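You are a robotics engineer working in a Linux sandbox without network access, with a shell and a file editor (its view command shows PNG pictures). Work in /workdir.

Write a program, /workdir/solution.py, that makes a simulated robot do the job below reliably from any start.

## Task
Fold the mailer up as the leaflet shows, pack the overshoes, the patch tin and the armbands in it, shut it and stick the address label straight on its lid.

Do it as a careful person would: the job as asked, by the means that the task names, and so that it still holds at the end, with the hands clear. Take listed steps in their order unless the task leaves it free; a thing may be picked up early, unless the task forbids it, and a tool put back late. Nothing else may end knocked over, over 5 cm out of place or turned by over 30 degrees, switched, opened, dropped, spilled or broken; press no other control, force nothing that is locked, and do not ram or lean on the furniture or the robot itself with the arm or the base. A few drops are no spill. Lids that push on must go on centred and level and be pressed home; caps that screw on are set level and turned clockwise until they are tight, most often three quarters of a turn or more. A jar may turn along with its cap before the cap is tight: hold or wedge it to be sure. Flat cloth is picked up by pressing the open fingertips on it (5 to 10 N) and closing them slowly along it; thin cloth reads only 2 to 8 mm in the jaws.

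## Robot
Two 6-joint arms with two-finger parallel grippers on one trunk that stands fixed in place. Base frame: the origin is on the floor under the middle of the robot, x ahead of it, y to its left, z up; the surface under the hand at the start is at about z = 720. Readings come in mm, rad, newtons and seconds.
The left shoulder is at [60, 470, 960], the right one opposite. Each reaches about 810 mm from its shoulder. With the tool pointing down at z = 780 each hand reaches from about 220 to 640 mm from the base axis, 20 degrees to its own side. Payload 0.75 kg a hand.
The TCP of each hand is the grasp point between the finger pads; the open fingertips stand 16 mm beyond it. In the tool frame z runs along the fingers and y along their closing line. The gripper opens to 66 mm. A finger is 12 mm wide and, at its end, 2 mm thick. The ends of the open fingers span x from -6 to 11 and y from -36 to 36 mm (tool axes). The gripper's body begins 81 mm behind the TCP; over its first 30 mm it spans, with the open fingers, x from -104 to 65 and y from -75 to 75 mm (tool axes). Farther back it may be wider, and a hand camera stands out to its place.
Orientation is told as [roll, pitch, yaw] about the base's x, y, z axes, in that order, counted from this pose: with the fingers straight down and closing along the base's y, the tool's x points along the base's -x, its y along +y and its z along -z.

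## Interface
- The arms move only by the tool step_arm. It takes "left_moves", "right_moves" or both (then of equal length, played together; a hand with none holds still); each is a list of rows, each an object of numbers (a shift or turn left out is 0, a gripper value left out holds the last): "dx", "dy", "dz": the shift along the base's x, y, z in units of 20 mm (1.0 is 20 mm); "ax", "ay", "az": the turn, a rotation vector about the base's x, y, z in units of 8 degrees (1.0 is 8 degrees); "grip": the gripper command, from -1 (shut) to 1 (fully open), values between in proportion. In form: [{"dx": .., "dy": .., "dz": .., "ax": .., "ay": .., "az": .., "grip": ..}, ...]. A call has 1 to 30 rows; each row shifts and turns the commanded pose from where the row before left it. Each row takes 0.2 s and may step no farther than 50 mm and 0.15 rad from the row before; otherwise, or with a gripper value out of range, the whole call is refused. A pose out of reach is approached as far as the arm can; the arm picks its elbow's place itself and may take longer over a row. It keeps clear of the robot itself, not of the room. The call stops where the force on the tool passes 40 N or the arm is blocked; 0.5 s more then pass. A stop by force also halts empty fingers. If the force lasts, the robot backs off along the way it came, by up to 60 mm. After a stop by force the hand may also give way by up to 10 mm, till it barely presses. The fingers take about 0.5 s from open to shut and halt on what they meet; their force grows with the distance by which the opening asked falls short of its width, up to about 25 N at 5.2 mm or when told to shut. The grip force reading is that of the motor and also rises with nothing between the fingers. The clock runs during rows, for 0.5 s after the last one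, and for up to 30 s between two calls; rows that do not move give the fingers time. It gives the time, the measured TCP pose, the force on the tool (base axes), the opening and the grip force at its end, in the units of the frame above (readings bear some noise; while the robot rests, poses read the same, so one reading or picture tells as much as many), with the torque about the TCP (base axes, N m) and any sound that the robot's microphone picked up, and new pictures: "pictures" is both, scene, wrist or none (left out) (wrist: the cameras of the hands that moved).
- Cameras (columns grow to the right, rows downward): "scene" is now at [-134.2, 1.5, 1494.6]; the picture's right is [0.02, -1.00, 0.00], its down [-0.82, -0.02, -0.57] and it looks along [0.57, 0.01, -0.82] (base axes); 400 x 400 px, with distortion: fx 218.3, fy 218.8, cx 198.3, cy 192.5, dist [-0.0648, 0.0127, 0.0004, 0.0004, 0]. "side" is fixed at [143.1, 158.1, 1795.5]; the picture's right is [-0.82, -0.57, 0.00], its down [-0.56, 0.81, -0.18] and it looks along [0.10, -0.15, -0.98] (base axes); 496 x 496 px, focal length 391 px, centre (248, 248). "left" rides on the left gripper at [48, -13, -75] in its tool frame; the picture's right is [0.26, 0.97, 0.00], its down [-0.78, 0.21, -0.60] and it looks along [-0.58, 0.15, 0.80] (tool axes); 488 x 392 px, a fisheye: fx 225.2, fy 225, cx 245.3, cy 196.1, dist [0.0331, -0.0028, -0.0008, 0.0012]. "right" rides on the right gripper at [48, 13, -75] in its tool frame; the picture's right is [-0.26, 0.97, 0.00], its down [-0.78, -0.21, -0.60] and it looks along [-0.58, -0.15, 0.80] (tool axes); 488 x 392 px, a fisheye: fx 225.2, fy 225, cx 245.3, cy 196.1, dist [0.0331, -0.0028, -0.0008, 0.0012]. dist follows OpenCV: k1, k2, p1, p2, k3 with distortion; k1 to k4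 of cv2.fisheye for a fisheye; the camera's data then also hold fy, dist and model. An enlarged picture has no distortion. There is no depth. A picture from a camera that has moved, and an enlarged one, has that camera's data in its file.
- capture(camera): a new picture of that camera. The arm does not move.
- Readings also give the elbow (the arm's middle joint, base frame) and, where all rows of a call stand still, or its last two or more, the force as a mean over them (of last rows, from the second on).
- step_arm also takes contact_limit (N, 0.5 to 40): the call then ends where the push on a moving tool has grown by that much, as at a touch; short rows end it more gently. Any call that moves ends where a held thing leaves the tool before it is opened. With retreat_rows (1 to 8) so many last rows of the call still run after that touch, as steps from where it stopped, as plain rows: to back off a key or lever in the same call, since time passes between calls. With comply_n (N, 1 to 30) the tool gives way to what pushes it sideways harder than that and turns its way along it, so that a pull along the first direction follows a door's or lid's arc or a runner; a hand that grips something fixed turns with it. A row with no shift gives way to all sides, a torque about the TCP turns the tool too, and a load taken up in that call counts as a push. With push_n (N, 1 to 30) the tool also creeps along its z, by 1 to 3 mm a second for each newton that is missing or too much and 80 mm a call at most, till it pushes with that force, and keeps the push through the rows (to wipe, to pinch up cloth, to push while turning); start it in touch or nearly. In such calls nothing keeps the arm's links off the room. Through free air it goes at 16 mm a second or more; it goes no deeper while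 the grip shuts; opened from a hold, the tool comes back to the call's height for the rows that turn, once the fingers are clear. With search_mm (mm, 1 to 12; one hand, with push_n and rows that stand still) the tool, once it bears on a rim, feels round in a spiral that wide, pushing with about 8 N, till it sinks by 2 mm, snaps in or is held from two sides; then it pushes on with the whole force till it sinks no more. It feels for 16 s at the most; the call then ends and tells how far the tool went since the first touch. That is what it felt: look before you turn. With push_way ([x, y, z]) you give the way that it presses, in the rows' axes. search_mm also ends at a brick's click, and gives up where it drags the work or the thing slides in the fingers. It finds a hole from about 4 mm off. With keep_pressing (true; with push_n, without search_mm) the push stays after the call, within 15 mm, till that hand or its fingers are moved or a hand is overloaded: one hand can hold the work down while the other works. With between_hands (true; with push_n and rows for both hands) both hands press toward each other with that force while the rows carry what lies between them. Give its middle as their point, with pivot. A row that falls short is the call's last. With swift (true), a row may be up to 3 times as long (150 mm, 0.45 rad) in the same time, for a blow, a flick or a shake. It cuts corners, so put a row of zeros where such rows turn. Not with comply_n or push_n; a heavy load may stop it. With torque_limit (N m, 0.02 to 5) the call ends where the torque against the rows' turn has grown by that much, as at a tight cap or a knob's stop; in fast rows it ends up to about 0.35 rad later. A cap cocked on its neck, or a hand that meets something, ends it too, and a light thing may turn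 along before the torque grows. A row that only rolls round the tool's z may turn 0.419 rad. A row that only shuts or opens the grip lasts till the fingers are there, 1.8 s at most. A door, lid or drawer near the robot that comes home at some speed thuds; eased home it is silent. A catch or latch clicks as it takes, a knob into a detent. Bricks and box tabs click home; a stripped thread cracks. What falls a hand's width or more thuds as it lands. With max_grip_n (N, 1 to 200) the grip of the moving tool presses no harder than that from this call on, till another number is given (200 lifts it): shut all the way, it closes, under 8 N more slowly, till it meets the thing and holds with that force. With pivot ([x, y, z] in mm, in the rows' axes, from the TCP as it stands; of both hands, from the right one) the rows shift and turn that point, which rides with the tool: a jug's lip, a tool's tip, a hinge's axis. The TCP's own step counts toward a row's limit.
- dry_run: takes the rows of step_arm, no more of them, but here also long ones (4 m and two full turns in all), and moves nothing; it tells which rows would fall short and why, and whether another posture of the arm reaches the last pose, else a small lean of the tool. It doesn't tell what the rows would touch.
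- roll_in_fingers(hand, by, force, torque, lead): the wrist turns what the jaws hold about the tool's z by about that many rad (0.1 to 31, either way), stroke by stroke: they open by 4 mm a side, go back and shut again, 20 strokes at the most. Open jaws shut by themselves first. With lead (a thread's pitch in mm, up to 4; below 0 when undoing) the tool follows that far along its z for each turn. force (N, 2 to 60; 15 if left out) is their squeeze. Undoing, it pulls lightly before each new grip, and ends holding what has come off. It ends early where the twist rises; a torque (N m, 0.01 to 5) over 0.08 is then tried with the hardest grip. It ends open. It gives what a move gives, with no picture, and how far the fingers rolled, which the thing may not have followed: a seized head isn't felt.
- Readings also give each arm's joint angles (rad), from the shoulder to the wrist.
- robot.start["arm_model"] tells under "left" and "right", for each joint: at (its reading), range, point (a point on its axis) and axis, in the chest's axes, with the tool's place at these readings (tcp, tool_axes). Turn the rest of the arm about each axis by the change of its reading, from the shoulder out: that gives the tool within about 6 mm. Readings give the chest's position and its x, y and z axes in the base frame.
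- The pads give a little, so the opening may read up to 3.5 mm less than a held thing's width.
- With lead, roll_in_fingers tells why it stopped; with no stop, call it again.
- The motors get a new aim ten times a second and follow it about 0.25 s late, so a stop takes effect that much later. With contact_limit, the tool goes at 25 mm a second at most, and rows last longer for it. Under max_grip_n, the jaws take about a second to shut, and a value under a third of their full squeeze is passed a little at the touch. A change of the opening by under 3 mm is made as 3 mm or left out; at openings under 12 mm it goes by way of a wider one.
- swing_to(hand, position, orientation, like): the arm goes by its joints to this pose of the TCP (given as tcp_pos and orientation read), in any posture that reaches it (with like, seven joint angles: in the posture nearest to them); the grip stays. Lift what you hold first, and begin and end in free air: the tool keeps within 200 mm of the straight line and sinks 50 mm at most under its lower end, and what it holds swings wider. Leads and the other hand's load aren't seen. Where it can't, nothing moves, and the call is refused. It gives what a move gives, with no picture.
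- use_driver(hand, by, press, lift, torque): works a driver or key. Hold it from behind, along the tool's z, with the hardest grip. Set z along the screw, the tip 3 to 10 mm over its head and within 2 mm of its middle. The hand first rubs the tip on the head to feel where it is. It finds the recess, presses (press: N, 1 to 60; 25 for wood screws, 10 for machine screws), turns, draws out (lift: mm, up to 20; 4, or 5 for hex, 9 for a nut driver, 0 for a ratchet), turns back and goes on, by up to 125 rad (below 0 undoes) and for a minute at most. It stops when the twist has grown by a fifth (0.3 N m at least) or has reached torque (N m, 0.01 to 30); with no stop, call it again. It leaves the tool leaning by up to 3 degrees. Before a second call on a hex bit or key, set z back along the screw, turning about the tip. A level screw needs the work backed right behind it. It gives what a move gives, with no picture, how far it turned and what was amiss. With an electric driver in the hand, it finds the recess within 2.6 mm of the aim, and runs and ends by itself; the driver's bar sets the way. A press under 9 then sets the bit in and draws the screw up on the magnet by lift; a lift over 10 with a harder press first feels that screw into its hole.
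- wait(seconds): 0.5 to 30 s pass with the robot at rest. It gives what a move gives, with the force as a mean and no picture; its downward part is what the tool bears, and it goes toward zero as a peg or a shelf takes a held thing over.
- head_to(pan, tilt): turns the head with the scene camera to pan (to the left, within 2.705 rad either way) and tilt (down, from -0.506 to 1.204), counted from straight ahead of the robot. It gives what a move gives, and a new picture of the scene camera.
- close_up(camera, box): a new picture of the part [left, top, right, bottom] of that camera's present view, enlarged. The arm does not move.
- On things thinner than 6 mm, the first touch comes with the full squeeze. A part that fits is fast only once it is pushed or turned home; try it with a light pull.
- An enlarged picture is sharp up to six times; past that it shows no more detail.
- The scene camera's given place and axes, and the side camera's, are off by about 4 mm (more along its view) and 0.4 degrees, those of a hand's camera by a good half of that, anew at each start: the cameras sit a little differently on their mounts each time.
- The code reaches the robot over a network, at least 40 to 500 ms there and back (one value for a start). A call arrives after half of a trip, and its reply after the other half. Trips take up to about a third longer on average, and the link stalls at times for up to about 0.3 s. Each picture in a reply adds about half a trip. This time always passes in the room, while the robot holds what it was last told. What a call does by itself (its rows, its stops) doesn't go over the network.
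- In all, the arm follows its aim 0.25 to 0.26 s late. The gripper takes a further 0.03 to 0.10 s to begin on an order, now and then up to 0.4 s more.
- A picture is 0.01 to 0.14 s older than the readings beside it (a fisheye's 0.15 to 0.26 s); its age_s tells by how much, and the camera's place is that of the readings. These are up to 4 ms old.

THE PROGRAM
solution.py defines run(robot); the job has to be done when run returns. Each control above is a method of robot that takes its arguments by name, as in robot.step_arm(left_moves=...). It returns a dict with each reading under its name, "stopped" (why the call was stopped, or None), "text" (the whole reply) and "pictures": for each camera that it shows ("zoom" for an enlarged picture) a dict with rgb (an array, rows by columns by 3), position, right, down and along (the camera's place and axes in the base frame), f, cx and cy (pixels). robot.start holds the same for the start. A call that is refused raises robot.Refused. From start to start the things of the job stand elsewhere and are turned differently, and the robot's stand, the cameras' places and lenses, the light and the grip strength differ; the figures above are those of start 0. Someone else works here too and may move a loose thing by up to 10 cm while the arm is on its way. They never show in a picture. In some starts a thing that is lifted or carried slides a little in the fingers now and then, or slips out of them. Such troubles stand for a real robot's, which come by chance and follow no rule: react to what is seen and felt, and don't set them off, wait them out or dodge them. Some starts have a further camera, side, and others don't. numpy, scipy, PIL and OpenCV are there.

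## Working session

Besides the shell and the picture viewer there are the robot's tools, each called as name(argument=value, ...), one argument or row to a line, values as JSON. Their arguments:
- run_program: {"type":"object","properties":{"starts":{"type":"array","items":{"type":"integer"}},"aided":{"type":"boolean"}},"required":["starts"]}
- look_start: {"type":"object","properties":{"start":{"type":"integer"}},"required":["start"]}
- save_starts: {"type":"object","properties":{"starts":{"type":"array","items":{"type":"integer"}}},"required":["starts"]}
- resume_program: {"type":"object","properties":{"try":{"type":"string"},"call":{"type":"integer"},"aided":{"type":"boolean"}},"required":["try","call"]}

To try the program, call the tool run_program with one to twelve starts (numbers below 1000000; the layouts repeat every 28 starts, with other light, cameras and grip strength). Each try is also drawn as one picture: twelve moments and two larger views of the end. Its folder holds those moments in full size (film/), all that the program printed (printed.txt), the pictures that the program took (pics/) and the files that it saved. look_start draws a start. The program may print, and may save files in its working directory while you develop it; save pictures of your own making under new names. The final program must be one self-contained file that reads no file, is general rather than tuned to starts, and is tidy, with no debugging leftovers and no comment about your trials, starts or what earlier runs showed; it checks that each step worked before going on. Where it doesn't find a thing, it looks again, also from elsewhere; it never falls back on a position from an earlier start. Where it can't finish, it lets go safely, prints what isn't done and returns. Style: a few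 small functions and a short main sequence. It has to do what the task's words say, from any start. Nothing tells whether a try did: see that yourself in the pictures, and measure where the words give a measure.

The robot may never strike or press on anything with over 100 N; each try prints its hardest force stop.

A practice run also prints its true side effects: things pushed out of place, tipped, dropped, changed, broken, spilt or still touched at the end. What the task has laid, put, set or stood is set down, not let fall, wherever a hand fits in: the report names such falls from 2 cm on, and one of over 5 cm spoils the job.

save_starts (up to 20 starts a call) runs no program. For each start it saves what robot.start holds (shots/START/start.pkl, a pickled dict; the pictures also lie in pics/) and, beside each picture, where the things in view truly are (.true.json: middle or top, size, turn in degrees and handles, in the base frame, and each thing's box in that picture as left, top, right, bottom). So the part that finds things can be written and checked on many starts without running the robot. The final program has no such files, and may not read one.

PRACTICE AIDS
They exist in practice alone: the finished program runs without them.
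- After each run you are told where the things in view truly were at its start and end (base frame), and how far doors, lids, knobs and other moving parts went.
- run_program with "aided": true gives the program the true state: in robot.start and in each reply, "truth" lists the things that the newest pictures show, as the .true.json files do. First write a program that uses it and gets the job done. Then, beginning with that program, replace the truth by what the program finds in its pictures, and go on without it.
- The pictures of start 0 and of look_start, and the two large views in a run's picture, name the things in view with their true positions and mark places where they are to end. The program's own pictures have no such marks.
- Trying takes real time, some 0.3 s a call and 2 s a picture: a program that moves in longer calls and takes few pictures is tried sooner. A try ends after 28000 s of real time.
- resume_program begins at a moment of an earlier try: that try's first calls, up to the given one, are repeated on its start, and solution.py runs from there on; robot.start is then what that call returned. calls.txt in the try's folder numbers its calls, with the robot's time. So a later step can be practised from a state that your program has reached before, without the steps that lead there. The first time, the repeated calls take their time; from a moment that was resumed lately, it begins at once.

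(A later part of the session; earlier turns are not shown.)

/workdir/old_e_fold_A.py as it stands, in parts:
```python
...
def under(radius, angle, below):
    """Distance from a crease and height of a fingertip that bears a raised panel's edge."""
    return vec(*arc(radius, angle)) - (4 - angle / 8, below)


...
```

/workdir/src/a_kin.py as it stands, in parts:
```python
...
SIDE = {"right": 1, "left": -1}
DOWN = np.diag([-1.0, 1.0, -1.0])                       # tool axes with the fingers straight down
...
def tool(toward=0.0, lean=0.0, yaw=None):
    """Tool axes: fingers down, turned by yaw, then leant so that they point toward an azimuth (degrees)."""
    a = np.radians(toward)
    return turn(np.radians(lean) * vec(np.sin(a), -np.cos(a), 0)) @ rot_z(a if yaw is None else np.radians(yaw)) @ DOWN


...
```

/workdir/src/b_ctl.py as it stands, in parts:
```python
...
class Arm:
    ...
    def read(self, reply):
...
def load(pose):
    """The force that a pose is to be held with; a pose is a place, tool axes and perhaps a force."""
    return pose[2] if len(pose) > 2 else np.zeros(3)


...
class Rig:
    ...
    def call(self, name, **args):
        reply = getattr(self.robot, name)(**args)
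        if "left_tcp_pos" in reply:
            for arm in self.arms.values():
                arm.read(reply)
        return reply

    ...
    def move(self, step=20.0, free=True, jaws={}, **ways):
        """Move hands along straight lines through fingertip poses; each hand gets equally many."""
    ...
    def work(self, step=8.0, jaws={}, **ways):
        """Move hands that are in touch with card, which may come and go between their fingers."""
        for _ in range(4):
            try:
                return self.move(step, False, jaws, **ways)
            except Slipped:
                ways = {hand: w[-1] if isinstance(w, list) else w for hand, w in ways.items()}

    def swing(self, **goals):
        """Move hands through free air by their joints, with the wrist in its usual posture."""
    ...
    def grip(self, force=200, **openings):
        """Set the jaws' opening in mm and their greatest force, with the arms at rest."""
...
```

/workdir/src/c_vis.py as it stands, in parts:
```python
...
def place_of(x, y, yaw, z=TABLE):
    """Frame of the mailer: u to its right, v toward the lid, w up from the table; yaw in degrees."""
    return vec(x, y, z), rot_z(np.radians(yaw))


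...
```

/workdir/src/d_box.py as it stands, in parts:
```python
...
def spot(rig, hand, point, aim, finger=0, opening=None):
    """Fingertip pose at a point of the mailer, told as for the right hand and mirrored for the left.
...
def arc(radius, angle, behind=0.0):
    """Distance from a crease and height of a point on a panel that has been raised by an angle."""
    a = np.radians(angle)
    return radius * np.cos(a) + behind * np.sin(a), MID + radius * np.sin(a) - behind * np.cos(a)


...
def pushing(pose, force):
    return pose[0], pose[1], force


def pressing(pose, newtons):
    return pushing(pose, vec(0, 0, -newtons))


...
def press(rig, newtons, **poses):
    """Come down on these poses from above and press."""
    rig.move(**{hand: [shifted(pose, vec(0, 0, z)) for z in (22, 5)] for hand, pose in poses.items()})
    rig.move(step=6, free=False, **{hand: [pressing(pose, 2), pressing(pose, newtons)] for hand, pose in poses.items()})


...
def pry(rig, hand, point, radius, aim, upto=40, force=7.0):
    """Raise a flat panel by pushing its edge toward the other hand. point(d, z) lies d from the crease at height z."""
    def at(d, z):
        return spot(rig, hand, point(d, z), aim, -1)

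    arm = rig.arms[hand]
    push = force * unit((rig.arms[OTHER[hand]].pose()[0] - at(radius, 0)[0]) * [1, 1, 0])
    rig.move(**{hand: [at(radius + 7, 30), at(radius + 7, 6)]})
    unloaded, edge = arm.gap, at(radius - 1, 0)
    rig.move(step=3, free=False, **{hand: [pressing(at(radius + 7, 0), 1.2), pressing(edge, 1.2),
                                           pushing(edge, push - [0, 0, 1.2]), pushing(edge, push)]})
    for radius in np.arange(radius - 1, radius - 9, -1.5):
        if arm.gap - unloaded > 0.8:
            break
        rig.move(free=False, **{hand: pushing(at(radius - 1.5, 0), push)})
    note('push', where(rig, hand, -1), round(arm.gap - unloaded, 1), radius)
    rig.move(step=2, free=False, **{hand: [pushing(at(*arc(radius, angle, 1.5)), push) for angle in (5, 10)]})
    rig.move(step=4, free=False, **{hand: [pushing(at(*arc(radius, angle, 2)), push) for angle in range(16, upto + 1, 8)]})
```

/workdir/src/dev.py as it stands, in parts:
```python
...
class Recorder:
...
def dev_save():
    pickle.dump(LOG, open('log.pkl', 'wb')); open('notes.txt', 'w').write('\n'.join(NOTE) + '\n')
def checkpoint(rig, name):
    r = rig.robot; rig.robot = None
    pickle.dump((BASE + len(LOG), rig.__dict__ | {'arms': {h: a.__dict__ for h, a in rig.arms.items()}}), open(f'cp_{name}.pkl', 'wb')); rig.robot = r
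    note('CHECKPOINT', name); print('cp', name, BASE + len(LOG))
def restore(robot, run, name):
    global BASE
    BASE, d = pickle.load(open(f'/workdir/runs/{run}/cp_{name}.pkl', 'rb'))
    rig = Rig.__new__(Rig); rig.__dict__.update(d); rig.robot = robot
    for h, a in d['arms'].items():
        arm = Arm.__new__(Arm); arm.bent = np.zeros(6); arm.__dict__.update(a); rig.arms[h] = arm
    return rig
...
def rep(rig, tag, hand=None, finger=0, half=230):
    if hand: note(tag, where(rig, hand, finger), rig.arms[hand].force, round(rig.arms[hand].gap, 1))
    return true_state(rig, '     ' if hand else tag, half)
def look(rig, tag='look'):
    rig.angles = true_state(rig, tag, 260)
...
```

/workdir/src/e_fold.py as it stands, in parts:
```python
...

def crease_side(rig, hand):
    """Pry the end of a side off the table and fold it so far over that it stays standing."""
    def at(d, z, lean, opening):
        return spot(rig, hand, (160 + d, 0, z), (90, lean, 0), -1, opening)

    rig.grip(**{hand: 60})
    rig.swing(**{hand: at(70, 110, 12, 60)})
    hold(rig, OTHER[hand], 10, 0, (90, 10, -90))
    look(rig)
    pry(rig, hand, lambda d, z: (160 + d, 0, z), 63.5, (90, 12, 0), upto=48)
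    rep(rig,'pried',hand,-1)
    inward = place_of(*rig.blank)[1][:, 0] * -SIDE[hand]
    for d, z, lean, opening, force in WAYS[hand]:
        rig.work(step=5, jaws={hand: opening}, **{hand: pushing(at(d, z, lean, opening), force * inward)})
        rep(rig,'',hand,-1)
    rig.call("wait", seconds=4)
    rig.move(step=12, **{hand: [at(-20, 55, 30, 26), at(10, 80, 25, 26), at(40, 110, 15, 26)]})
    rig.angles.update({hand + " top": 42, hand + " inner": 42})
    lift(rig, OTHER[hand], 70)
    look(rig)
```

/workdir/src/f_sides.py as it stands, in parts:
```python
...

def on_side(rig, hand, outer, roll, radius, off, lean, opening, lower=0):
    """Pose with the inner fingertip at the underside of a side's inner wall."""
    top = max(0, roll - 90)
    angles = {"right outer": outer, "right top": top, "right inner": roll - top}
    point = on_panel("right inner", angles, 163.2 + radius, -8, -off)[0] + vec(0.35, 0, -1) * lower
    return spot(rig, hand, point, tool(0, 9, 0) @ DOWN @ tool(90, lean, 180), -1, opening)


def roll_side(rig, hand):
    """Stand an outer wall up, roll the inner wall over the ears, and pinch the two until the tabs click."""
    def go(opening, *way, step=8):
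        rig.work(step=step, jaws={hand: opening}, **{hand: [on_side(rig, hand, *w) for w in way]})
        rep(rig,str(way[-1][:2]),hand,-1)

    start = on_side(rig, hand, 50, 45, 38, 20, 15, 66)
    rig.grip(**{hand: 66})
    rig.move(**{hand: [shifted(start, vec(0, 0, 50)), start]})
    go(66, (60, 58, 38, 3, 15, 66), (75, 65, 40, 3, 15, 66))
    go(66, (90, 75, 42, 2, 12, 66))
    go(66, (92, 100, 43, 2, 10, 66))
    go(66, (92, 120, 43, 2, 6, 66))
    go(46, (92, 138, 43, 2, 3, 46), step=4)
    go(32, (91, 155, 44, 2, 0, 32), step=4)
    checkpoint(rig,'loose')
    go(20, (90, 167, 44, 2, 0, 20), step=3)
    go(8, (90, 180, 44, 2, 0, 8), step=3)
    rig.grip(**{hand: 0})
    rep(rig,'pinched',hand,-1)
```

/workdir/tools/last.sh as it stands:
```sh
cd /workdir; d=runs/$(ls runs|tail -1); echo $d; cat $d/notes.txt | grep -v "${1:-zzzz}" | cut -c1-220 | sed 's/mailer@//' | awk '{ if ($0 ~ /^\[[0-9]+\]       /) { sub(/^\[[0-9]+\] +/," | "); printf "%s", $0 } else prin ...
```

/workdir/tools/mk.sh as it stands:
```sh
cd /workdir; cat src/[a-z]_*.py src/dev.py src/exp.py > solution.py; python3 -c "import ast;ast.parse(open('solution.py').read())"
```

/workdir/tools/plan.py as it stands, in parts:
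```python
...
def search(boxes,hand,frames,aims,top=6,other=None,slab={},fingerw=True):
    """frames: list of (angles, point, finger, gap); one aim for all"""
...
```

View /workdir/runs/064_start9/film.png

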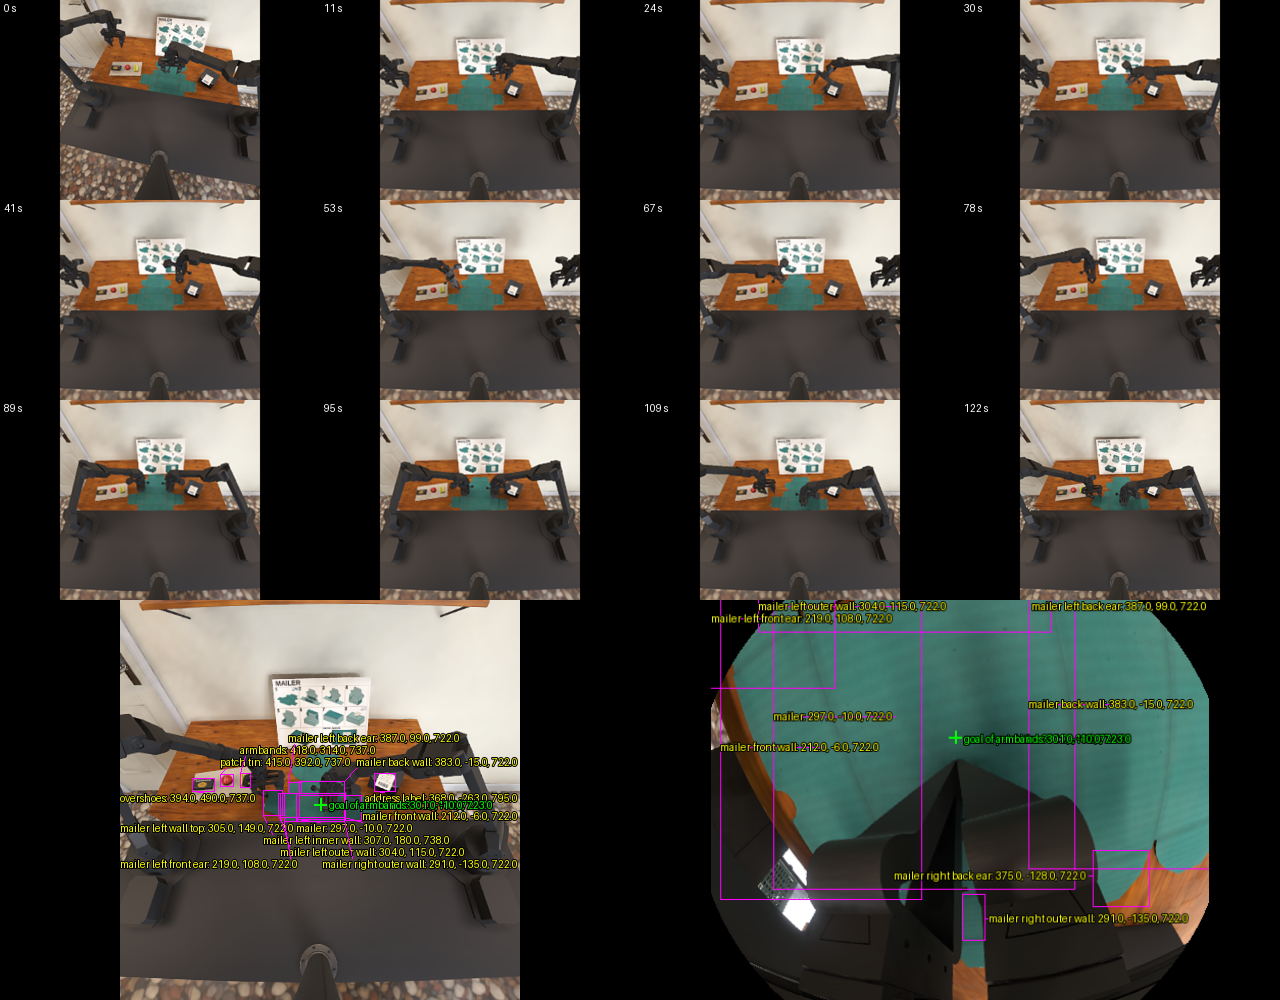

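```bash
cd /workdir && python3 - <<'EOF'
import pickle,numpy as np,glob,re
np.set_printoptions(precision=0,suppress=True,linewidth=200)
for f in sorted(glob.glob('runs/*/log.pkl')):
    try: L=pickle.load(open(f,'rb'))
    except Exception as e: continue
    prev=None
    for k,x in enumerate(L):
        n,kw,r=x[:3]
        if r.get('stopped') and 'force' in str(r['stopped']) and prev:
            m=re.search(r'row (\d+)(?: \((\w+) hand)?',r['stopped']); mv=[h for h in ('left','right') if h+'_moves' in kw]; h=m.group(2) or mv[0]
            print(f[5:8],k,h,'moving',mv,'row',m.group(1),'of',len(kw[mv[0]+'_moves']),'before',np.array(prev[h+'_force']),'pos',np.array(prev[h+'_tcp_pos']),'->',np.array(r[h+'_tcp_pos']),'q5',round(prev[h+'_joint angles'][5],2))
        if 'left_force' in r: prev=r
EOF
grep -c . runs/064_start9/calls.txt; tail -3 runs/064_start9/calls.txt | cut -c1-600
```

```text
008 84 right moving ['right'] row 1 of 1 before [-16. -20.  29.] pos [351. -45. 750.] -> [353. -43. 752.] q5 0.42
012 27 left moving ['left'] row 9 of 9 before [-3.  2. -8.] pos [424. 172. 771.] -> [434. 126. 795.] q5 0.62
031 94 right moving ['right'] row 24 of 27 before [4. 2. 5.] pos [ 484. -120.  779.] -> [ 459. -131.  781.] q5 0.72
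035 20 left moving ['left'] row 8 of 8 before [-9.  4.  3.] pos [317. 224. 752.] -> [319. 217. 745.] q5 0.35
036 70 right moving ['left', 'right'] row 14 of 16 before [ 4.  5. 22.] pos [ 276. -127.  743.] -> [ 327. -108.  744.] q5 0.66
039 9 right moving ['left'] row 3 of 10 before [ 9. -2. 22.] pos [409.  11. 752.] -> [410.  11. 754.] q5 0.72
043 23 right moving ['left', 'right'] row 2 of 2 before [ 7.  1. 25.] pos [416.  33. 750.] -> [417.  33. 751.] q5 0.57
044 18 left moving ['left', 'right'] row 7 of 8 before [-6.  7.  6.] pos [304. 207. 752.] -> [306. 203. 746.] q5 0.37
051 48 right moving ['left', 'right'] row 6 of 6 before [-0. -1.  5.] pos [ 295. -106.  764.] -> [ 293. -108.  756.] q5 0.36
064 21 right moving ['left'] row 5 of 5 before [-2. -1. 18.] pos [300. -25. 745.] -> [301. -26. 746.] q5 0.73
73
71 119.5 s step_arm
72 119.7 s close_up
73 121.5 s step_arm
```

```bash
cd /workdir && python3 - <<'EOF'
import re
s=open('src/d_box.py').read()
s=s.replace("""for angle in range(16, upto + 1, 8)]})
""","""for angle in range(16, upto + 1, 8)]})
    rep(rig,'pried',hand,-1)
    d, z = arc(radius, upto, 2)
    rig.move(step=5, free=False, **{hand: [at(d + 7, z - 4), at(d + 9, z - 22)]})
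""")
open('src/d_box.py','w').write(s)
s=open('src/e_fold.py').read()
s=s.replace("    rep(rig,'pried',hand,-1)\n","    rep(rig,'seat',hand,-1)\n")
open('src/e_fold.py','w').write(s)
EOF
cat > src/exp.py <<'EOF'
WAYS={'left':[(28,34,16,60,2),(9,24,20,60,3),(-2,27,20,60,4),(-14,31,22,52,3),(-30,32,26,40,2),(-46,23,32,26,1)],
      'right':[(28,38,20,60,2),(12,32,25,60,3),(-2,33,25,60,3),(-16,36,26,52,3),(-34,36,28,40,2),(-50,25,32,26,1)]}
def run(robot):
    robot=Recorder(robot)
    try:
        rig=restore(robot,'064_start9','straight')
        for hand in ('left','right'): crease_side(rig,hand)
        checkpoint(rig,'sides')
    except Exception: print(traceback.format_exc()[-300:])
    finally: dev_save()
EOF
sh tools/mk.sh
```

```text
(no output)
```

resume_program(
  try="064_start9",
  call=60,
  aided=true,
)

```text
start 9: the program ran to its end; ended at 124 s after 15 calls; force stops 1, the hardest at 40 N; side effects: none; picture: runs/065_start9/film.png
truly, at the start (base frame, mm): mailer middle [333.0, 29.0, 721.0], turned -91.0 degrees; overshoes middle [394.0, 490.0, 737.0], turned 93.0 degrees; mailer inside top [337.0, 29.0, 723.0], turned -91.0 degrees; patch tin middle [415.0, 392.0, 737.0], turned 9.0 degrees; armbands middle [418.0, 314.0, 737.0], turned 14.0 degrees; address label middle [368.0, -263.0, 795.0], turned -118.0 degrees; mailer front wall middle [247.0, 30.0, 721.0], turned to 0.0 degrees (shut 90.0, open 0.0); mailer right front ear middle [247.0, -83.0, 721.0], turned to -0.0 degrees (shut 90.0, open 0.0); small order board middle [408.0, 406.0, 724.0], turned 9.0 degrees; mailer right outer wall middle [331.0, -96.0, 721.0], turned to -0.0 degrees (shut 90.0, open 0.0); mailer back wall middle [418.0, 29.0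, 721.0], turned to -0.0 degrees (shut 90.0, open 0.0); mailer left front ear middle [250.0, 144.0, 721.0], turned to -0.0 degrees (shut 90.0, open 0.0); mailer left outer wall middle [334.0, 154.0, 721.0], turned to -0.0 degrees (shut 90.0, open 0.0); mailer right wall top middle [331.0, -130.0, 721.0], turned to 0.0 degrees (shut 90.0, open 0.0); mailer right back ear middle [416.0, -85.0, 721.0], turned to 0.0 degrees (shut 90.0, open 0.0); mailer left wall top middle [334.0, 189.0, 721.0], turned to 0.0 degrees (shut 90.0, open 0.0)
truly, at the end (base frame, mm): mailer middle [298.0, -9.0, 721.0], turned -93.0 degrees; overshoes middle [394.0, 490.0, 737.0], turned 93.0 degrees; mailer inside top [302.0, -9.0, 723.0], turned -93.0 degrees; patch tin middle [415.0, 392.0, 737.0], turned 9.0 degrees; armbands middle [418.0, 314.0, 737.0], turned 14.0 degrees; address label middle [368.0, -263.0, 795.0], turned -118.0 degrees; mailer left inner wall middle [310.0, 184.0, 732.0], turned to 2.1 degrees (shut 90.0, open 0.0); mailer left wall top middle [308.0, 151.0, 723.0], turned to 13.2 degrees (shut 90.0, open 0.0); mailer left outer wall middle [306.0, 116.0, 722.0], turned to 0.6 degrees (shut 90.0, open 0.0); mailer front wall middle [213.0, -4.0, 722.0], turned to 0.3 degrees (shut 90.0, open 0.0); mailer back wall middle [384.0, -14.0, 722.0], turned to 0.0 degrees (shut 90.0, open 0.0); mailer right outer wall middle [291.0, -133.0, 722.0], turned to 0.1 degrees (shut 90.0, open 0.0); mailer left back ear middle [389.0, 100.0, 722.0], turned to 0.3 degrees (shut 90.0, open 0.0); mailer left front ear middle [221.0, 110.0, 722.0], turned to 0.0 degrees (shut 90.0, open 0.0); mailer right front ear middle [208.0, -117.0, 722.0], turned to 0.1 degrees (shut 90.0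, open 0.0); mailer right back ear middle [376.0, -127.0, 722.0], turned to 0.3 degrees (shut 90.0, open 0.0)
truly, parts that move: mailer front wall turns from 90 (shut) to 0 (open) degrees: 0 at the start, 0 to 0.3 on the way, 0.3 at the end; mailer right front ear turns from 90 (shut) to 0 (open) degrees: -0 at the start, -0 to 0.1 on the way, 0.1 at the end; mailer right outer wall turns from 90 (shut) to 0 (open) degrees: -0 at the start, -0 to 0.3 on the way, 0.1 at the end; mailer back wall turns from 90 (shut) to 0 (open) degrees: -0 at the start, -0 to -0 on the way, 0 at the end; mailer left front ear turns from 90 (shut) to 0 (open) degrees: -0 at the start, -0 to -0 on the way, 0 at the end; mailer left outer wall turns from 90 (shut) to 0 (open) degrees: -0 at the start, -0 to 2.4 on the way, 0.6 at the end; mailer right wall top turns from 90 (shut) to 0 (open) degrees: 0 at the start, 0 to 0 on the way, -0 at the end; mailer right back ear turns from 90 (shut) to 0 (open) degrees: 0 at the start, 0 to 0.3 on the way, 0.3 at the end
in play
    raise (Slipped if "left the tool" in why else Trouble)("the arm was stopped: " + why)
<run_path>.Trouble: the arm was stopped: stopped in row 6 (right hand): the force on the tool passed its limit at 40 N (the readings are from after the stop); the commanded pose is now the measured one
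```

```bash
cd /workdir && sh tools/last.sh
```

```text
runs/065_start9

[67] look [296.0, 0.0, 721.0],-93.0,0
[69] push [221.3   2.    0.1] 0.9 62.5
[71] pried [200.2   2.2  49.8] [-1.3  6.8 -7. ] 60.0 | Linwa=15 Lwato=34 [296.0, -1.0, 721.0],-93.0,0
[73] seat [218.2   1.8  23. ] [3.5 1.9 7.2] 60.3 | Linwa=4 Lwato=16 [296.0, -1.0, 721.0],-93.0,0
[75]   TEXT ['stops so far: 1, the hardest at 40 N', 'stopped in row 6 (right hand): the force on the tool passed its limit at 40 N (the readings are from after the stop); the commanded pose is now the measured one'] sto
```

```bash
cd /workdir && python3 - <<'EOF'
import re
s=open('src/d_box.py').read()
s=s.replace("""    d, z = arc(radius, upto, 2)
    rig.move(step=5, free=False, **{hand: [at(d + 7, z - 4), at(d + 9, z - 22)]})
""","""    rig.move(step=8, **{hand: [at(*arc(radius + 8, angle)) for angle in (upto - 8, 20, 4)]})
""")
open('src/d_box.py','w').write(s)
EOF
cat > src/exp.py <<'EOF'
WAYS={'left':[(57,10,12,60,2),(45,26,14,60,3),(28,34,16,60,2),(9,24,20,60,3),(-2,27,20,60,4),(-14,31,22,52,3),(-30,32,26,40,2),(-46,23,32,26,1)],
      'right':[(57,10,12,60,2),(45,26,16,60,3),(28,38,20,60,2),(12,32,25,60,3),(-2,33,25,60,3),(-16,36,26,52,3),(-34,36,28,40,2),(-50,25,32,26,1)]}
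def run(robot):
    robot=Recorder(robot)
    try:
        rig=restore(robot,'064_start9','straight')
        for hand in ('left','right'): crease_side(rig,hand)
        checkpoint(rig,'sides')
    except Exception: print(traceback.format_exc()[-300:])
    finally: dev_save()
EOF
sh tools/mk.sh
```

```text
(no output)
```

resume_program(
  try="064_start9",
  call=60,
  aided=true,
)

```text
start 9: the program ran to its end; ended at 201 s after 71 calls; force stops 0; side effects: none; picture: runs/066_start9/film.png
truly, at the start (base frame, mm): mailer middle [333.0, 29.0, 721.0], turned -91.0 degrees; overshoes middle [394.0, 490.0, 737.0], turned 93.0 degrees; mailer inside top [337.0, 29.0, 723.0], turned -91.0 degrees; patch tin middle [415.0, 392.0, 737.0], turned 9.0 degrees; armbands middle [418.0, 314.0, 737.0], turned 14.0 degrees; address label middle [368.0, -263.0, 795.0], turned -118.0 degrees; mailer front wall middle [247.0, 30.0, 721.0], turned to 0.0 degrees (shut 90.0, open 0.0); mailer right front ear middle [247.0, -83.0, 721.0], turned to -0.0 degrees (shut 90.0, open 0.0); small order board middle [408.0, 406.0, 724.0], turned 9.0 degrees; mailer right outer wall middle [331.0, -96.0, 721.0], turned to -0.0 degrees (shut 90.0, open 0.0); mailer back wall middle [418.0, 29.0, 721.0], turned to -0.0 degrees (shut 90.0, open 0.0); mailer left front ear middle [250.0, 144.0, 721.0], turned to -0.0 degrees (shut 90.0, open 0.0); mailer left outer wall middle [334.0, 154.0, 721.0], turned to -0.0 degrees (shut 90.0, open 0.0); mailer right wall top middle [331.0, -130.0, 721.0], turned to 0.0 degrees (shut 90.0, open 0.0); mailer right back ear middle [416.0, -85.0, 721.0], turned to 0.0 degrees (shut 90.0, open 0.0); mailer left wall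 top middle [334.0, 189.0, 721.0], turned to 0.0 degrees (shut 90.0, open 0.0)
truly, at the end (base frame, mm): mailer middle [294.0, 7.0, 721.0], turned -92.0 degrees; overshoes middle [394.0, 490.0, 737.0], turned 93.0 degrees; mailer inside top [298.0, 6.0, 723.0], turned -92.0 degrees; patch tin middle [415.0, 392.0, 737.0], turned 9.0 degrees; armbands middle [418.0, 314.0, 737.0], turned 14.0 degrees; address label middle [368.0, -263.0, 795.0], turned -118.0 degrees; mailer right inner wall middle [287.0, -174.0, 770.0], turned to 15.6 degrees (shut 90.0, open 0.0); mailer right wall top middle [288.0, -147.0, 749.0], turned to 1.1 degrees (shut 90.0, open 0.0); mailer back wall middle [380.0, 3.0, 722.0], turned to 0.0 degrees (shut 90.0, open 0.0); mailer front wall middle [209.0, 10.0, 722.0], turned to 0.3 degrees (shut 90.0, open 0.0); mailer right outer wall middle [290.0, -116.0, 734.0], turned to 24.0 degrees (shut 90.0, open 0.0); mailer left outer wall middle [299.0, 131.0, 723.0], turned to 3.0 degrees (shut 90.0, open 0.0); mailer left inner wall middle [300.0, 161.0, 763.0], turned to 3.6 degrees (shut 90.0, open 0.0); mailer left back ear middle [382.0, 117.0, 722.0], turned to 0.4 degrees (shut 90.0, open 0.0); mailer left front ear middle [214.0, 123.0, 722.0], turned to 0.0 degrees (shut 90.0, open 0.0); mailer left wall top middle [300.0, 163.0, 728.0], turned to 86.4 degrees (shut 90.0, open 0.0)
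truly, parts that move: mailer front wall turns from 90 (shut) to 0 (open) degrees: 0 at the start, 0 to 0.3 on the way, 0.3 at the end; mailer right front ear turns from 90 (shut) to 0 (open) degrees: -0 at the start, -0 to -0 on the way, 0 at the end; mailer right outer wall turns from 90 (shut) to 0 (open) degrees: -0 at the start, -0 to 52.8 on the way, 24 at the end; mailer back wall turns from 90 (shut) to 0 (open) degrees: -0 at the start, -0 to 0.1 on the way, 0 at the end; mailer left front ear turns from 90 (shut) to 0 (open) degrees: -0 at the start, -0 to 0.1 on the way, 0 at the end; mailer left outer wall turns from 90 (shut) to 0 (open) degrees: -0 at the start, -0 to 16.8 on the way, 3 at the end; mailer right wall top turns from 90 (shut) to 0 (open) degrees: 0 at the start, -5.6 to 13.7 on the way, 1.1 at the end; mailer right back ear turns from 90 (shut) to 0 (open) degrees: 0 at the start, 0 to 0.4 on the way, 0.4 at the end
cp sides 131
```

```bash
cd /workdir && sh tools/last.sh
```

```text
runs/066_start9

[67] look [296.0, 0.0, 721.0],-93.0,0
[69] push [220.8   1.3  -0.1] 1.2 62.5
[71] pried [199.8   1.1  49.7] [-2.7  8.5 -5.3] 60.3 | Linwa=16 Lwato=33 [296.0, -1.0, 721.0],-93.0,0
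[73] seat [231.3  -2.1   6.1] [ 1.4 -1.5  4.9] 59.7 | Linwa=2 Lwato=12 [296.0, -1.0, 721.0],-93.0,0
[75]  [219.6   2.    8.6] [-7.8 12.9  5. ] 60.3 | Linwa=2 Lwato=11 [296.0, -1.0, 721.0],-93.0,0
[77]  [202.8   2.6  26.7] [-2.2  4.8 -8.1] 60.0 | Linwa=10 Lwato=25 Louwa=3 [296.0, -2.0, 721.0],-93.0,0
[79]  [185.3   2.3  35.1] [ 1.4  2.1 -5.9] 60.0 | Linwa=13 Lwato=30 Louwa=10 [296.0, -2.0, 721.0],-93.0,0
[81]  [166.    1.5  23. ] [-6.6  9.4  6. ] 59.7 | Linwa=11 Lwato=41 Louwa=10 [296.0, -2.0, 721.0],-93.0,0
[83]  [160.    1.9  25.4] [-8.1 17.1  6.3] 60.6 | Linwa=10 Lwato=48 Louwa=13 [296.0, -2.0, 721.0],-93.0,0
[85]  [146.    2.2  29.6] [-0.7  9.5 -4.4] 53.1 | Linwa=9 Lwato=107 Louwa=17 [296.0, -2.0, 721.0],-93.0,0
[87]  [136.2   3.   26.3] [2.  6.8 7.8] 41.2 | Linwa=5 Louwa=7 Lwato=128 [296.0, -2.0, 721.0],-93.0,0
[89]  [114.7   3.5  19.9] [ 1.9 -2.3  4.9] 25.5 | Linwa=10 Louwa=3 Lwato=150 [296.0, -2.0, 721.0],-93.0,0
[94] look Linwa=4 Lwato=87 Louwa=3 [294.0, -6.0, 722.0],-93.0,0
[101] look Louwa=3 Linwa=4 Lwato=87 [294.0, -6.0, 721.0],-93.0,0
[106] push [220.5  -1.    0. ] 1.2 58.0
[108] pried [200.7  -0.9  46.3] [ -3.4 -10.5  -5.2] 61.2 | Rinwa=34 Rwato=14 Louwa=3 [294.0, -4.0, 721.0],-93.0,0
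[110] seat [229.4  -0.5   6.5] [2.9 3.3 5.8] 60.6 | Rinwa=12 Louwa=3 [294.0, -4.0, 721.0],-93.0,0
[112]  [220.1  -1.    9.5] [ -6.2 -12.5   1. ] 61.5 | Rinwa=14 Louwa=3 [294.0, -4.0, 721.0],-93.0,0
[114]  [206.5  -2.5  25.3] [ 8.5  4.2 -8.3] 60.9 | Rinwa=26 Rwato=8 Rouwa=1 Louwa=3 [295.0, -2.0, 721.0],-93.0,0
[116]  [186.1  -0.5  38.2] [-0.3 -1.6 -7.9] 60.6 | Rinwa=33 Rwato=11 Rouwa=10 Louwa=3 [295.0, -2.0, 721.0],-93.0,0
[118]  [174.2  -0.7  31.1] [ 2.3 -0.8  5.7] 60.9 | Rinwa=36 Rwato=13 Rouwa=10 Louwa=3 [295.0, -2.0, 721.0],-93.0,0
[120]  [160.3   0.1  32.3] [ -8.5 -12.9   5.7] 60.9 | Rinwa=26 Rwato=8 Rouwa=24 Louwa=3 [295.0, -2.0, 721.0],-93.0,0
[122]  [144.5  -0.3  34.3] [-8.1 -9.7  7. ] 52.5 | Rwato=3 Rinwa=17 Rouwa=38 Louwa=3 [295.0, -2.0, 721.0],-93.0,0
[124]  [126.9   1.1  34.1] [ -7.3 -11.5   7. ] 40.0 | Rwato=1 Rouwa=49 Rinwa=15 Louwa=3 [295.0, -2.0, 721.0],-93.0,0
[126]  [115.7   7.5  33.5] [ -8.3 -18.8  28.9] 26.7 | Rwato=-6 Rouwa=53 Rinwa=15 Louwa=3 [297.0, 2.0, 721.0],-92.0,0
[131] look Rinwa=16 Rwato=1 Rouwa=24 Louwa=3 Linwa=4 Lwato=86 [294.0, 7.0, 721.0],-92.0,0
[131] CHECKPOINT sides
```

```bash
cd /workdir
python3 - <<'EOF'
s=open('src/d_box.py').read()
s=s.replace("""for angle in range(16, upto + 1, 8)]})""","""for angle in np.linspace(16, upto, 4)]})""")
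s=s.replace("for angle in (upto - 8, 20, 4)]})","for angle in (upto - 8, 15, 6)]})")
open('src/d_box.py','w').write(s)
s=open('src/e_fold.py').read()
s=s.replace("(90, 12, 0), upto=48)\n    rep(rig,'seat',hand,-1)\n","(90, 12, 0), upto=33)\n    rep(rig,'seat',hand,-1)\n    rig.move(**{hand: at(71, 5, 25, 60)})\n    rig.move(step=3, free=False, **{hand: [pressing(at(d, 1, 25, 60), 1.2) for d in (70, 60)]})\n")
open('src/e_fold.py','w').write(s)
EOF
cat > src/exp.py <<'EOF'
W=[(52,6,25,60,3),(43,14,25,60,3),(34,24,24,60,3),(23,37,20,60,2),(10,47,15,60,2),(-3,52,14,60,2),(-22,48,20,48,2),(-36,37,26,37,1),(-46,23,32,26,1)]
WAYS={'left':W,'right':W}
def run(robot):
    robot=Recorder(robot)
    try:
        rig=restore(robot,'064_start9','straight')
        for hand in ('right','left'): crease_side(rig,hand)
        checkpoint(rig,'sides')
    except Exception: print(traceback.format_exc()[-300:])
    finally: dev_save()
EOF
sh tools/mk.sh
```

```text
(no output)
```

resume_program(
  try="064_start9",
  call=60,
  aided=true,
)

```text
start 9: the program ran to its end; ended at 125 s after 16 calls; force stops 1, the hardest at 40 N; side effects: none; picture: runs/067_start9/film.png
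truly, at the start (base frame, mm): mailer middle [333.0, 29.0, 721.0], turned -91.0 degrees; overshoes middle [394.0, 490.0, 737.0], turned 93.0 degrees; mailer inside top [337.0, 29.0, 723.0], turned -91.0 degrees; patch tin middle [415.0, 392.0, 737.0], turned 9.0 degrees; armbands middle [418.0, 314.0, 737.0], turned 14.0 degrees; address label middle [368.0, -263.0, 795.0], turned -118.0 degrees; mailer front wall middle [247.0, 30.0, 721.0], turned to 0.0 degrees (shut 90.0, open 0.0); mailer right front ear middle [247.0, -83.0, 721.0], turned to -0.0 degrees (shut 90.0, open 0.0); small order board middle [408.0, 406.0, 724.0], turned 9.0 degrees; mailer right outer wall middle [331.0, -96.0, 721.0], turned to -0.0 degrees (shut 90.0, open 0.0); mailer back wall middle [418.0, 29.0, 721.0], turned to -0.0 degrees (shut 90.0, open 0.0); mailer left front ear middle [250.0, 144.0, 721.0], turned to -0.0 degrees (shut 90.0, open 0.0); mailer left outer wall middle [334.0, 154.0, 721.0], turned to -0.0 degrees (shut 90.0, open 0.0); mailer right wall top middle [331.0, -130.0, 721.0], turned to 0.0 degrees (shut 90.0, open 0.0); mailer right back ear middle [416.0, -85.0, 721.0], turned to 0.0 degrees (shut 90.0, open 0.0); mailer left wall top middle [334.0, 189.0, 721.0], turned to 0.0 degrees (shut 90.0, open 0.0)
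truly, at the end (base frame, mm): mailer middle [295.0, 1.0, 721.0], turned -93.0 degrees; overshoes middle [394.0, 490.0, 737.0], turned 93.0 degrees; mailer inside top [299.0, 1.0, 723.0], turned -93.0 degrees; patch tin middle [415.0, 392.0, 737.0], turned 9.0 degrees; armbands middle [418.0, 314.0, 737.0], turned 14.0 degrees; address label middle [368.0, -263.0, 795.0], turned -118.0 degrees; mailer right inner wall middle [285.0, -192.0, 722.0], turned to 0.2 degrees (shut 90.0, open 0.0); mailer right wall top middle [287.0, -158.0, 722.0], turned to 0.2 degrees (shut 90.0, open 0.0); mailer front wall middle [210.0, 6.0, 722.0], turned to 0.1 degrees (shut 90.0, open 0.0); mailer back wall middle [381.0, -3.0, 721.0], turned to 0.0 degrees (shut 90.0, open 0.0); mailer right outer wall middle [289.0, -123.0, 721.0], turned to 0.0 degrees (shut 90.0, open 0.0); mailer left outer wall middle [302.0, 126.0, 722.0], turned to 0.0 degrees (shut 90.0, open 0.0); mailer left front ear middle [218.0, 120.0, 722.0], turned to 0.0 degrees (shut 90.0, open 0.0); mailer left back ear middle [386.0, 110.0, 722.0], turned to 0.0 degrees (shut 90.0, open 0.0); mailer right back ear middle [373.0, -117.0, 722.0], turned to 0.0 degrees (shut 90.0, open 0.0); mailer right front ear middle [205.0, -108.0, 722.0], turned to 0.0 degrees (shut 90.0, open 0.0)
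truly, parts that move: mailer front wall turns from 90 (shut) to 0 (open) degrees: 0 at the start, 0 to 0.1 on the way, 0.1 at the end; mailer right front ear turns from 90 (shut) to 0 (open) degrees: -0 at the start, -0 to -0 on the way, 0 at the end; mailer right outer wall turns from 90 (shut) to 0 (open) degrees: -0 at the start, -0 to 2.3 on the way, 0 at the end; mailer back wall turns from 90 (shut) to 0 (open) degrees: -0 at the start, -0 to -0 on the way, 0 at the end; mailer left front ear turns from 90 (shut) to 0 (open) degrees: -0 at the start, -0 to -0 on the way, 0 at the end; mailer left outer wall turns from 90 (shut) to 0 (open) degrees: -0 at the start, -0 to -0 on the way, 0 at the end; mailer right wall top turns from 90 (shut) to 0 (open) degrees: 0 at the start, 0 to 14.5 on the way, 0.2 at the end; mailer right back ear turns from 90 (shut) to 0 (open) degrees: 0 at the start, 0 to 0 on the way, 0 at the end
in play
    raise (Slipped if "left the tool" in why else Trouble)("the arm was stopped: " + why)
<run_path>.Trouble: the arm was stopped: stopped in row 6 (right hand): the force on the tool passed its limit at 40 N (the readings are from after the stop); the commanded pose is now the measured one
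```

```bash
cd /workdir && sh tools/last.sh | sed -E 's/\[[0-9.]+, -?[0-9.]+, 72[0-9].0\],-9[0-9].0,0//'
```

```text
runs/067_start9

[67] look 
[69] push [222.2  -1.4  -0.3] 0.9 62.5
[71] pried [213.7  -1.3  33.9] [-2.2 -9.2 -8.7] 60.6 | Rinwa=14 Rwato=14 Rouwa=1 
[73] seat [232.8  -1.1   8.4] [3.4 3.3 5.4] 59.7 | 
[76]   TEXT ['stops so far: 1, the hardest at 40 N', 'stopped in row 6 (right hand): the force on the tool passed its limit at 40 N (the readings are from after the stop); the commanded pose is now the measured one'] sto
```

```bash
cd /workdir
python3 - <<'EOF'
s=open('src/e_fold.py').read()
s=s[:s.index('def crease_side')]
open('src/e_fold.py','w').write(s)
s=open('src/f_sides.py').read()
s='''def lift_side(rig, hand, force=7):
    """Pry the end of a side off the table and bend it up, so that a finger can get under it later."""
    def at(d, z, lean=12):
        return spot(rig, hand, (160 + d, 0, z), (90, lean, 0), -1)

    rig.grip(**{hand: 60})
    rig.swing(**{hand: at(70, 110)})
    look(rig)
    pry(rig, hand, lambda d, z: (160 + d, 0, z), 63.5, (90, 12, 0), 48, force)
    rig.work(step=5, **{hand: [at(69, 6), at(57, 10), at(44, 26), at(30, 39), at(18, 47)]})
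    rig.call("wait", seconds=2)
    rep(rig,'bent',hand,-1)
    rig.move(step=12, **{hand: [at(45, 45), at(62, 60), at(62, 110)]})
    rig.angles.update({hand + " top": 15, hand + " inner": 15})
    look(rig)


def raise_side(rig, hand):
    """Get a finger under a side, stand its outer wall up, and wipe over the double crease."""
    inward = place_of(*rig.blank)[1][:, 0] * -SIDE[hand]

    def at(u, z, lean, opening, push=0, down=0):
        return pushing(spot(rig, hand, (u, -5, z), tool(0, 9, 0) @ DOWN @ tool(90, lean, 180), 1, opening), push * inward - [0, 0, down])

    rig.grip(**{hand: 60})
    rig.swing(**{hand: at(226, 100, 14, 60)})
    rig.move(**{hand: at(224, 18, 16, 60)})
    for way in RAISE:
        rig.work(step=5, jaws={hand: way[-1][3]}, **{hand: [at(*w) for w in way]})
        rep(rig,'',hand,1)
    rig.call("wait", seconds=2)
    rig.move(step=12, **{hand: [at(70, 95, 10, 56), at(110, 135, 12, 56)]})
    look(rig)


'''+s[s.index('def on_side'):]
s=s.replace("""    start = on_side(rig, hand, 50, 45, 38, 20, 15, 66)""","""    start = on_side(rig, hand, 50, 50, 38, 20, 15, 66)""")
s=s.replace("top = max(0, roll - 90)","top = roll / 2")
open('src/f_sides.py','w').write(s)
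EOF
cat > src/exp.py <<'EOF'
RAISE=[[(205,26,20,60,2),(186,32,24,60,2),(172,28,26,60,3)],[(160,42,25,60,3),(146,60,22,60,3)],[(123,75,18,60,3),(96,81,14,58,3)],[(81,79,12,56,4,2)],[(76,73,10,56,4,6)],[(72,66,10,56,2,8)],[(66,57,10,56,0,5)]]
def run(robot):
    robot=Recorder(robot)
    try:
        rig=restore(robot,'050_start9','taken'); look(rig)
        lift_side(rig,'left',9); checkpoint(rig,'lifted')
        raise_side(rig,'left'); checkpoint(rig,'raised')
        roll_side(rig,'left')
    except Exception: print(traceback.format_exc()[-300:])
    finally: dev_save()
EOF
sh tools/mk.sh
cat > tools/last.sh <<'EOF'
cd /workdir; d=runs/$(ls runs|tail -1); echo $d; python3 - "$d" "${1:-zzzz}" <<'PY'
import sys,re
prev={}; out=[]
for l in open(sys.argv[1]+'/notes.txt'):
    l=l.rstrip()
    if re.search(sys.argv[2],l): continue
    cont=bool(re.match(r'\[\d+\]       ',l))
    if 'mailer@' in l or re.search(r' \w+=-?\d+',l) and 'TEXT' not in l:
        cur={k:int(v) for k,v in re.findall(r'(\w+)=(-?\d+)',l)}
        m=re.search(r'mailer@\[(-?\d+).0, (-?\d+).0, (\d+).0\],(-?\d+).0,(\S+)',l); head=re.sub(r' \w+=-?\d+| ?mailer@.*','',l)
        full='look' in head and False
        ch=[f'{k}={v}' for k,v in sorted(cur.items()) if abs(v-prev.get(k,0))>1]+[f'{k}~' for k in prev if k!='pos' and k not in cur and abs(prev[k])>3]
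        for k in list(prev):
            if k!='pos' and k not in cur: del prev[k]
        for k,v in cur.items():
            if abs(v-prev.get(k,0))>1: prev[k]=v
        if m:
            p=tuple(int(x) for x in m.groups()[:4])
            if 'pos' not in prev or max(abs(a-b) for a,b in zip(p,prev['pos']))>1: ch.append('@%d,%d,%d,%d'%p+(' tilt '+m.group(5) if m.group(5)!='0' else '')); prev['pos']=p
        l=(' |' if cont else head)+' '+' '.join(ch)
    l=re.sub(r'(?<=\d)\.\d?(?=[ \]])','',l) if 'calib' not in l and False else l
    l=re.sub(r'\[ +','[',re.sub(r' +',' ',l))[:200]
    if cont and out: out[-1]+=l
    else: out.append(l)
print('\n'.join(out))
PY
EOF
```

```text
(no output)
```

resume_program(
  try="050_start9",
  call=233,
  aided=true,
)

```text
start 9: the program ran to its end; ended at 484 s after 44 calls; force stops 1, the hardest at 40 N; side effects: mailer is still touched; mailer front is still touched; mailer left inner is still touched; picture: runs/068_start9/film.png
truly, at the start (base frame, mm): mailer middle [333.0, 29.0, 721.0], turned -91.0 degrees; overshoes middle [394.0, 490.0, 737.0], turned 93.0 degrees; mailer inside top [337.0, 29.0, 723.0], turned -91.0 degrees; patch tin middle [415.0, 392.0, 737.0], turned 9.0 degrees; armbands middle [418.0, 314.0, 737.0], turned 14.0 degrees; address label middle [368.0, -263.0, 795.0], turned -118.0 degrees; mailer front wall middle [247.0, 30.0, 721.0], turned to 0.0 degrees (shut 90.0, open 0.0); mailer right front ear middle [247.0, -83.0, 721.0], turned to -0.0 degrees (shut 90.0, open 0.0); small order board middle [408.0, 406.0, 724.0], turned 9.0 degrees; mailer right outer wall middle [331.0, -96.0, 721.0], turned to -0.0 degrees (shut 90.0, open 0.0); mailer back wall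 middle [418.0, 29.0, 721.0], turned to -0.0 degrees (shut 90.0, open 0.0); mailer left front ear middle [250.0, 144.0, 721.0], turned to -0.0 degrees (shut 90.0, open 0.0); mailer left outer wall middle [334.0, 154.0, 721.0], turned to -0.0 degrees (shut 90.0, open 0.0); mailer right wall top middle [331.0, -130.0, 721.0], turned to 0.0 degrees (shut 90.0, open 0.0); mailer right back ear middle [416.0, -85.0, 721.0], turned to 0.0 degrees (shut 90.0, open 0.0); mailer left wall top middle [334.0, 189.0, 721.0], turned to 0.0 degrees (shut 90.0, open 0.0)
truly, at the end (base frame, mm): mailer middle [331.0, 28.0, 722.0], turned -96.0 degrees; overshoes middle [394.0, 490.0, 737.0], turned 93.0 degrees; mailer inside top [335.0, 28.0, 723.0], turned -96.0 degrees; patch tin middle [415.0, 392.0, 737.0], turned 9.0 degrees; armbands middle [418.0, 314.0, 737.0], turned 14.0 degrees; address label middle [368.0, -263.0, 795.0], turned -118.0 degrees; mailer left inner wall middle [340.0, 109.0, 783.0], turned to 108.7 degrees (shut 90.0, open 0.0); mailer front wall middle [277.0, 34.0, 753.0], turned to 88.7 degrees (shut 90.0, open 0.0); mailer left wall top middle [344.0, 139.0, 785.0], turned to 9.2 degrees (shut 90.0, open 0.0); mailer left front ear middle [310.0, 117.0, 752.0], turned to 99.0 degrees (shut 90.0, open 0.0); mailer left outer wall middle [343.0, 130.0, 752.0], turned to 73.2 degrees (shut 90.0, open 0.0); mailer right front ear middle [265.0, -79.0, 752.0], turned to 0.8 degrees (shut 90.0, open 0.0); mailer right outer wall middle [317.0, -96.0, 722.0], turned to 0.1 degrees (shut 90.0, open 0.0); mailer left back ear middle [412.0, 111.0, 756.0], turned to 86.1 degrees (shut 90.0, open 0.0); mailer right wall top middle [314.0, -131.0, 722.0],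 turned to 0.0 degrees (shut 90.0, open 0.0); mailer right back ear middle [392.0, -71.0, 756.0], turned to 84.7 degrees (shut 90.0, open 0.0)
truly, parts that move: mailer front wall turns from 90 (shut) to 0 (open) degrees: 0 at the start, 0 to 92.3 on the way, 88.7 at the end; mailer right front ear turns from 90 (shut) to 0 (open) degrees: -0 at the start, -0 to 0.9 on the way, 0.8 at the end; mailer right outer wall turns from 90 (shut) to 0 (open) degrees: -0 at the start, -0 to 0.1 on the way, 0.1 at the end; mailer back wall turns from 90 (shut) to 0 (open) degrees: -0 at the start, -0 to 57.7 on the way, 25.5 at the end; mailer left front ear turns from 90 (shut) to 0 (open) degrees: -0 at the start, -0 to 150.8 on the way, 99 at the end; mailer left outer wall turns from 90 (shut) to 0 (open) degrees: -0 at the start, -0.1 to 87 on the way, 73.2 at the end; mailer right wall top turns from 90 (shut) to 0 (open) degrees: 0 at the start, 0 to 0.3 on the way, 0 at the end; mailer right back ear turns from 90 (shut) to 0 (open) degrees: 0 at the start, 0 to 149 on the way, 84.7 at the end
cp lifted 248
cp raised 268
 in play
    raise (Slipped if "left the tool" in why else Trouble)("the arm was stopped: " + why)
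<run_path>.Trouble: the arm was stopped: stopped in row 2 (left hand): the force on the tool passed its limit at 40 N (the readings are from after the stop); the commanded pose is now the measured one
```

```bash
cd /workdir && sh tools/last.sh
```

```text
runs/068_start9
[234] look Lbaea=84 Lfrea=84 Rbaea=85 bawa=26 frwa=89 @331,26,721,-96
[237] look Lbaea~
[239] push [222.9 0. -0.1] 1.8 62.5
[241] pried [197. -3.1 48.7] [-1.3 5. -7. ] 60.3 | Lbaea=84 Linwa=35 Louwa=5 Lwato=14 bawa~
[245] bent [178.1 3.3 51.1] [-1.3 3.1 -7.1] 60.0 | Linwa=47 Louwa=10
[248] look Linwa=22 bawa=26 Lwato~ Louwa~ Lbaea~
[248] CHECKPOINT lifted
[251] CLEAR work:275<raise_side:837 {'L leant': -6}
[251] CLEAR work:275<raise_side:837 {'L leant': -7}
[251] CLEAR work:275<raise_side:837 {'L leant': -7}
[251] CLEAR work:275<raise_side:837 {'L leant': -8}
[251] CLEAR work:275<raise_side:837 {'L leant': -8}
[251] CLEAR work:275<raise_side:837 {'L leant': -9}
[251] CLEAR work:275<raise_side:837 {'L leant': -9}
[251] CLEAR work:275<raise_side:837 {'L leant': -9}
[252] [174.2 -5.4 32.9] [-6.3 9.2 6.4] 60.0 | Lbaea=84 Linwa=48 Louwa=8 Lwato=9 bawa~
[253] CLEAR work:275<raise_side:837 {'L leant': -9}
[253] CLEAR work:275<raise_side:837 {'L leant': -8}
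[253] CLEAR work:275<raise_side:837 {'L leant': -8}
[253] CLEAR work:275<raise_side:837 {'L leant': -7}
[254] [146.9 -4.9 62.4] [-4.1 4.8 -5.6] 60.3 | Linwa=57 Louwa=32 Lwato=13
[256] [92. -4.8 81.3] [-7.5 10.7 3.2] 57.1 | Lfrea=88 Linwa=66 Louwa=74 Lwato=11
[258] [78.1 -4.8 80. ] [-5.6 11.6 2.7] 56.8 | Louwa=84
[260] [74.7 -5. 70.8] [-5.8 11.5 5. ] 56.8 | Linwa=90 bawa=26 Rbaea~
[261] CLEAR work:275<raise_side:837 {'L finger-R fish': 3}
[262] [72.5 -5.3 60.8] [-5.7 8.8 7.2] 56.8 | Lbaea=87 Linwa=114 Louwa=87
[263] CLEAR work:275<raise_side:837 {'L finger-R fish': -4, 'L finger-R stalk': 1}
[264] [66.7 -4.1 53.2] [-6.3 11.4 8. ] 56.5 | Linwa=121 Louwa=85
[266] CLEAR raise_side:840 {'L finger-R fish': -1, 'L finger-R stalk': 4}
[268] look Linwa=69 Louwa=46 Lwato=1 Rbaea=85 Lbaea~ @331,28,721,-96
[268] CHECKPOINT raised
[271] (75, 65) [79.8 -7.1 96.8] [-7.5 10.4 1.7] 65.8 | Lbaea=86 Linwa=78 Louwa=66 bawa~
[273] (90, 75) [49.6 -6.5 84.5] [-7.7 11.7 4. ] 66.1 | Linwa=83 Lwato=3
[275] (92, 100) [37.7 -2.9 81.3] [-17.1 20.9 28.6] 66.1 | Lfrea=104 Linwa=107 Louwa=71 Lwato=10
[277] TEXT ['stops so far: 1, the hardest at 40 N', 'stopped in row 2 (left hand): the force on the tool passed its limit at 40 N (the readings are from after the stop); the commanded pose is now the 
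```

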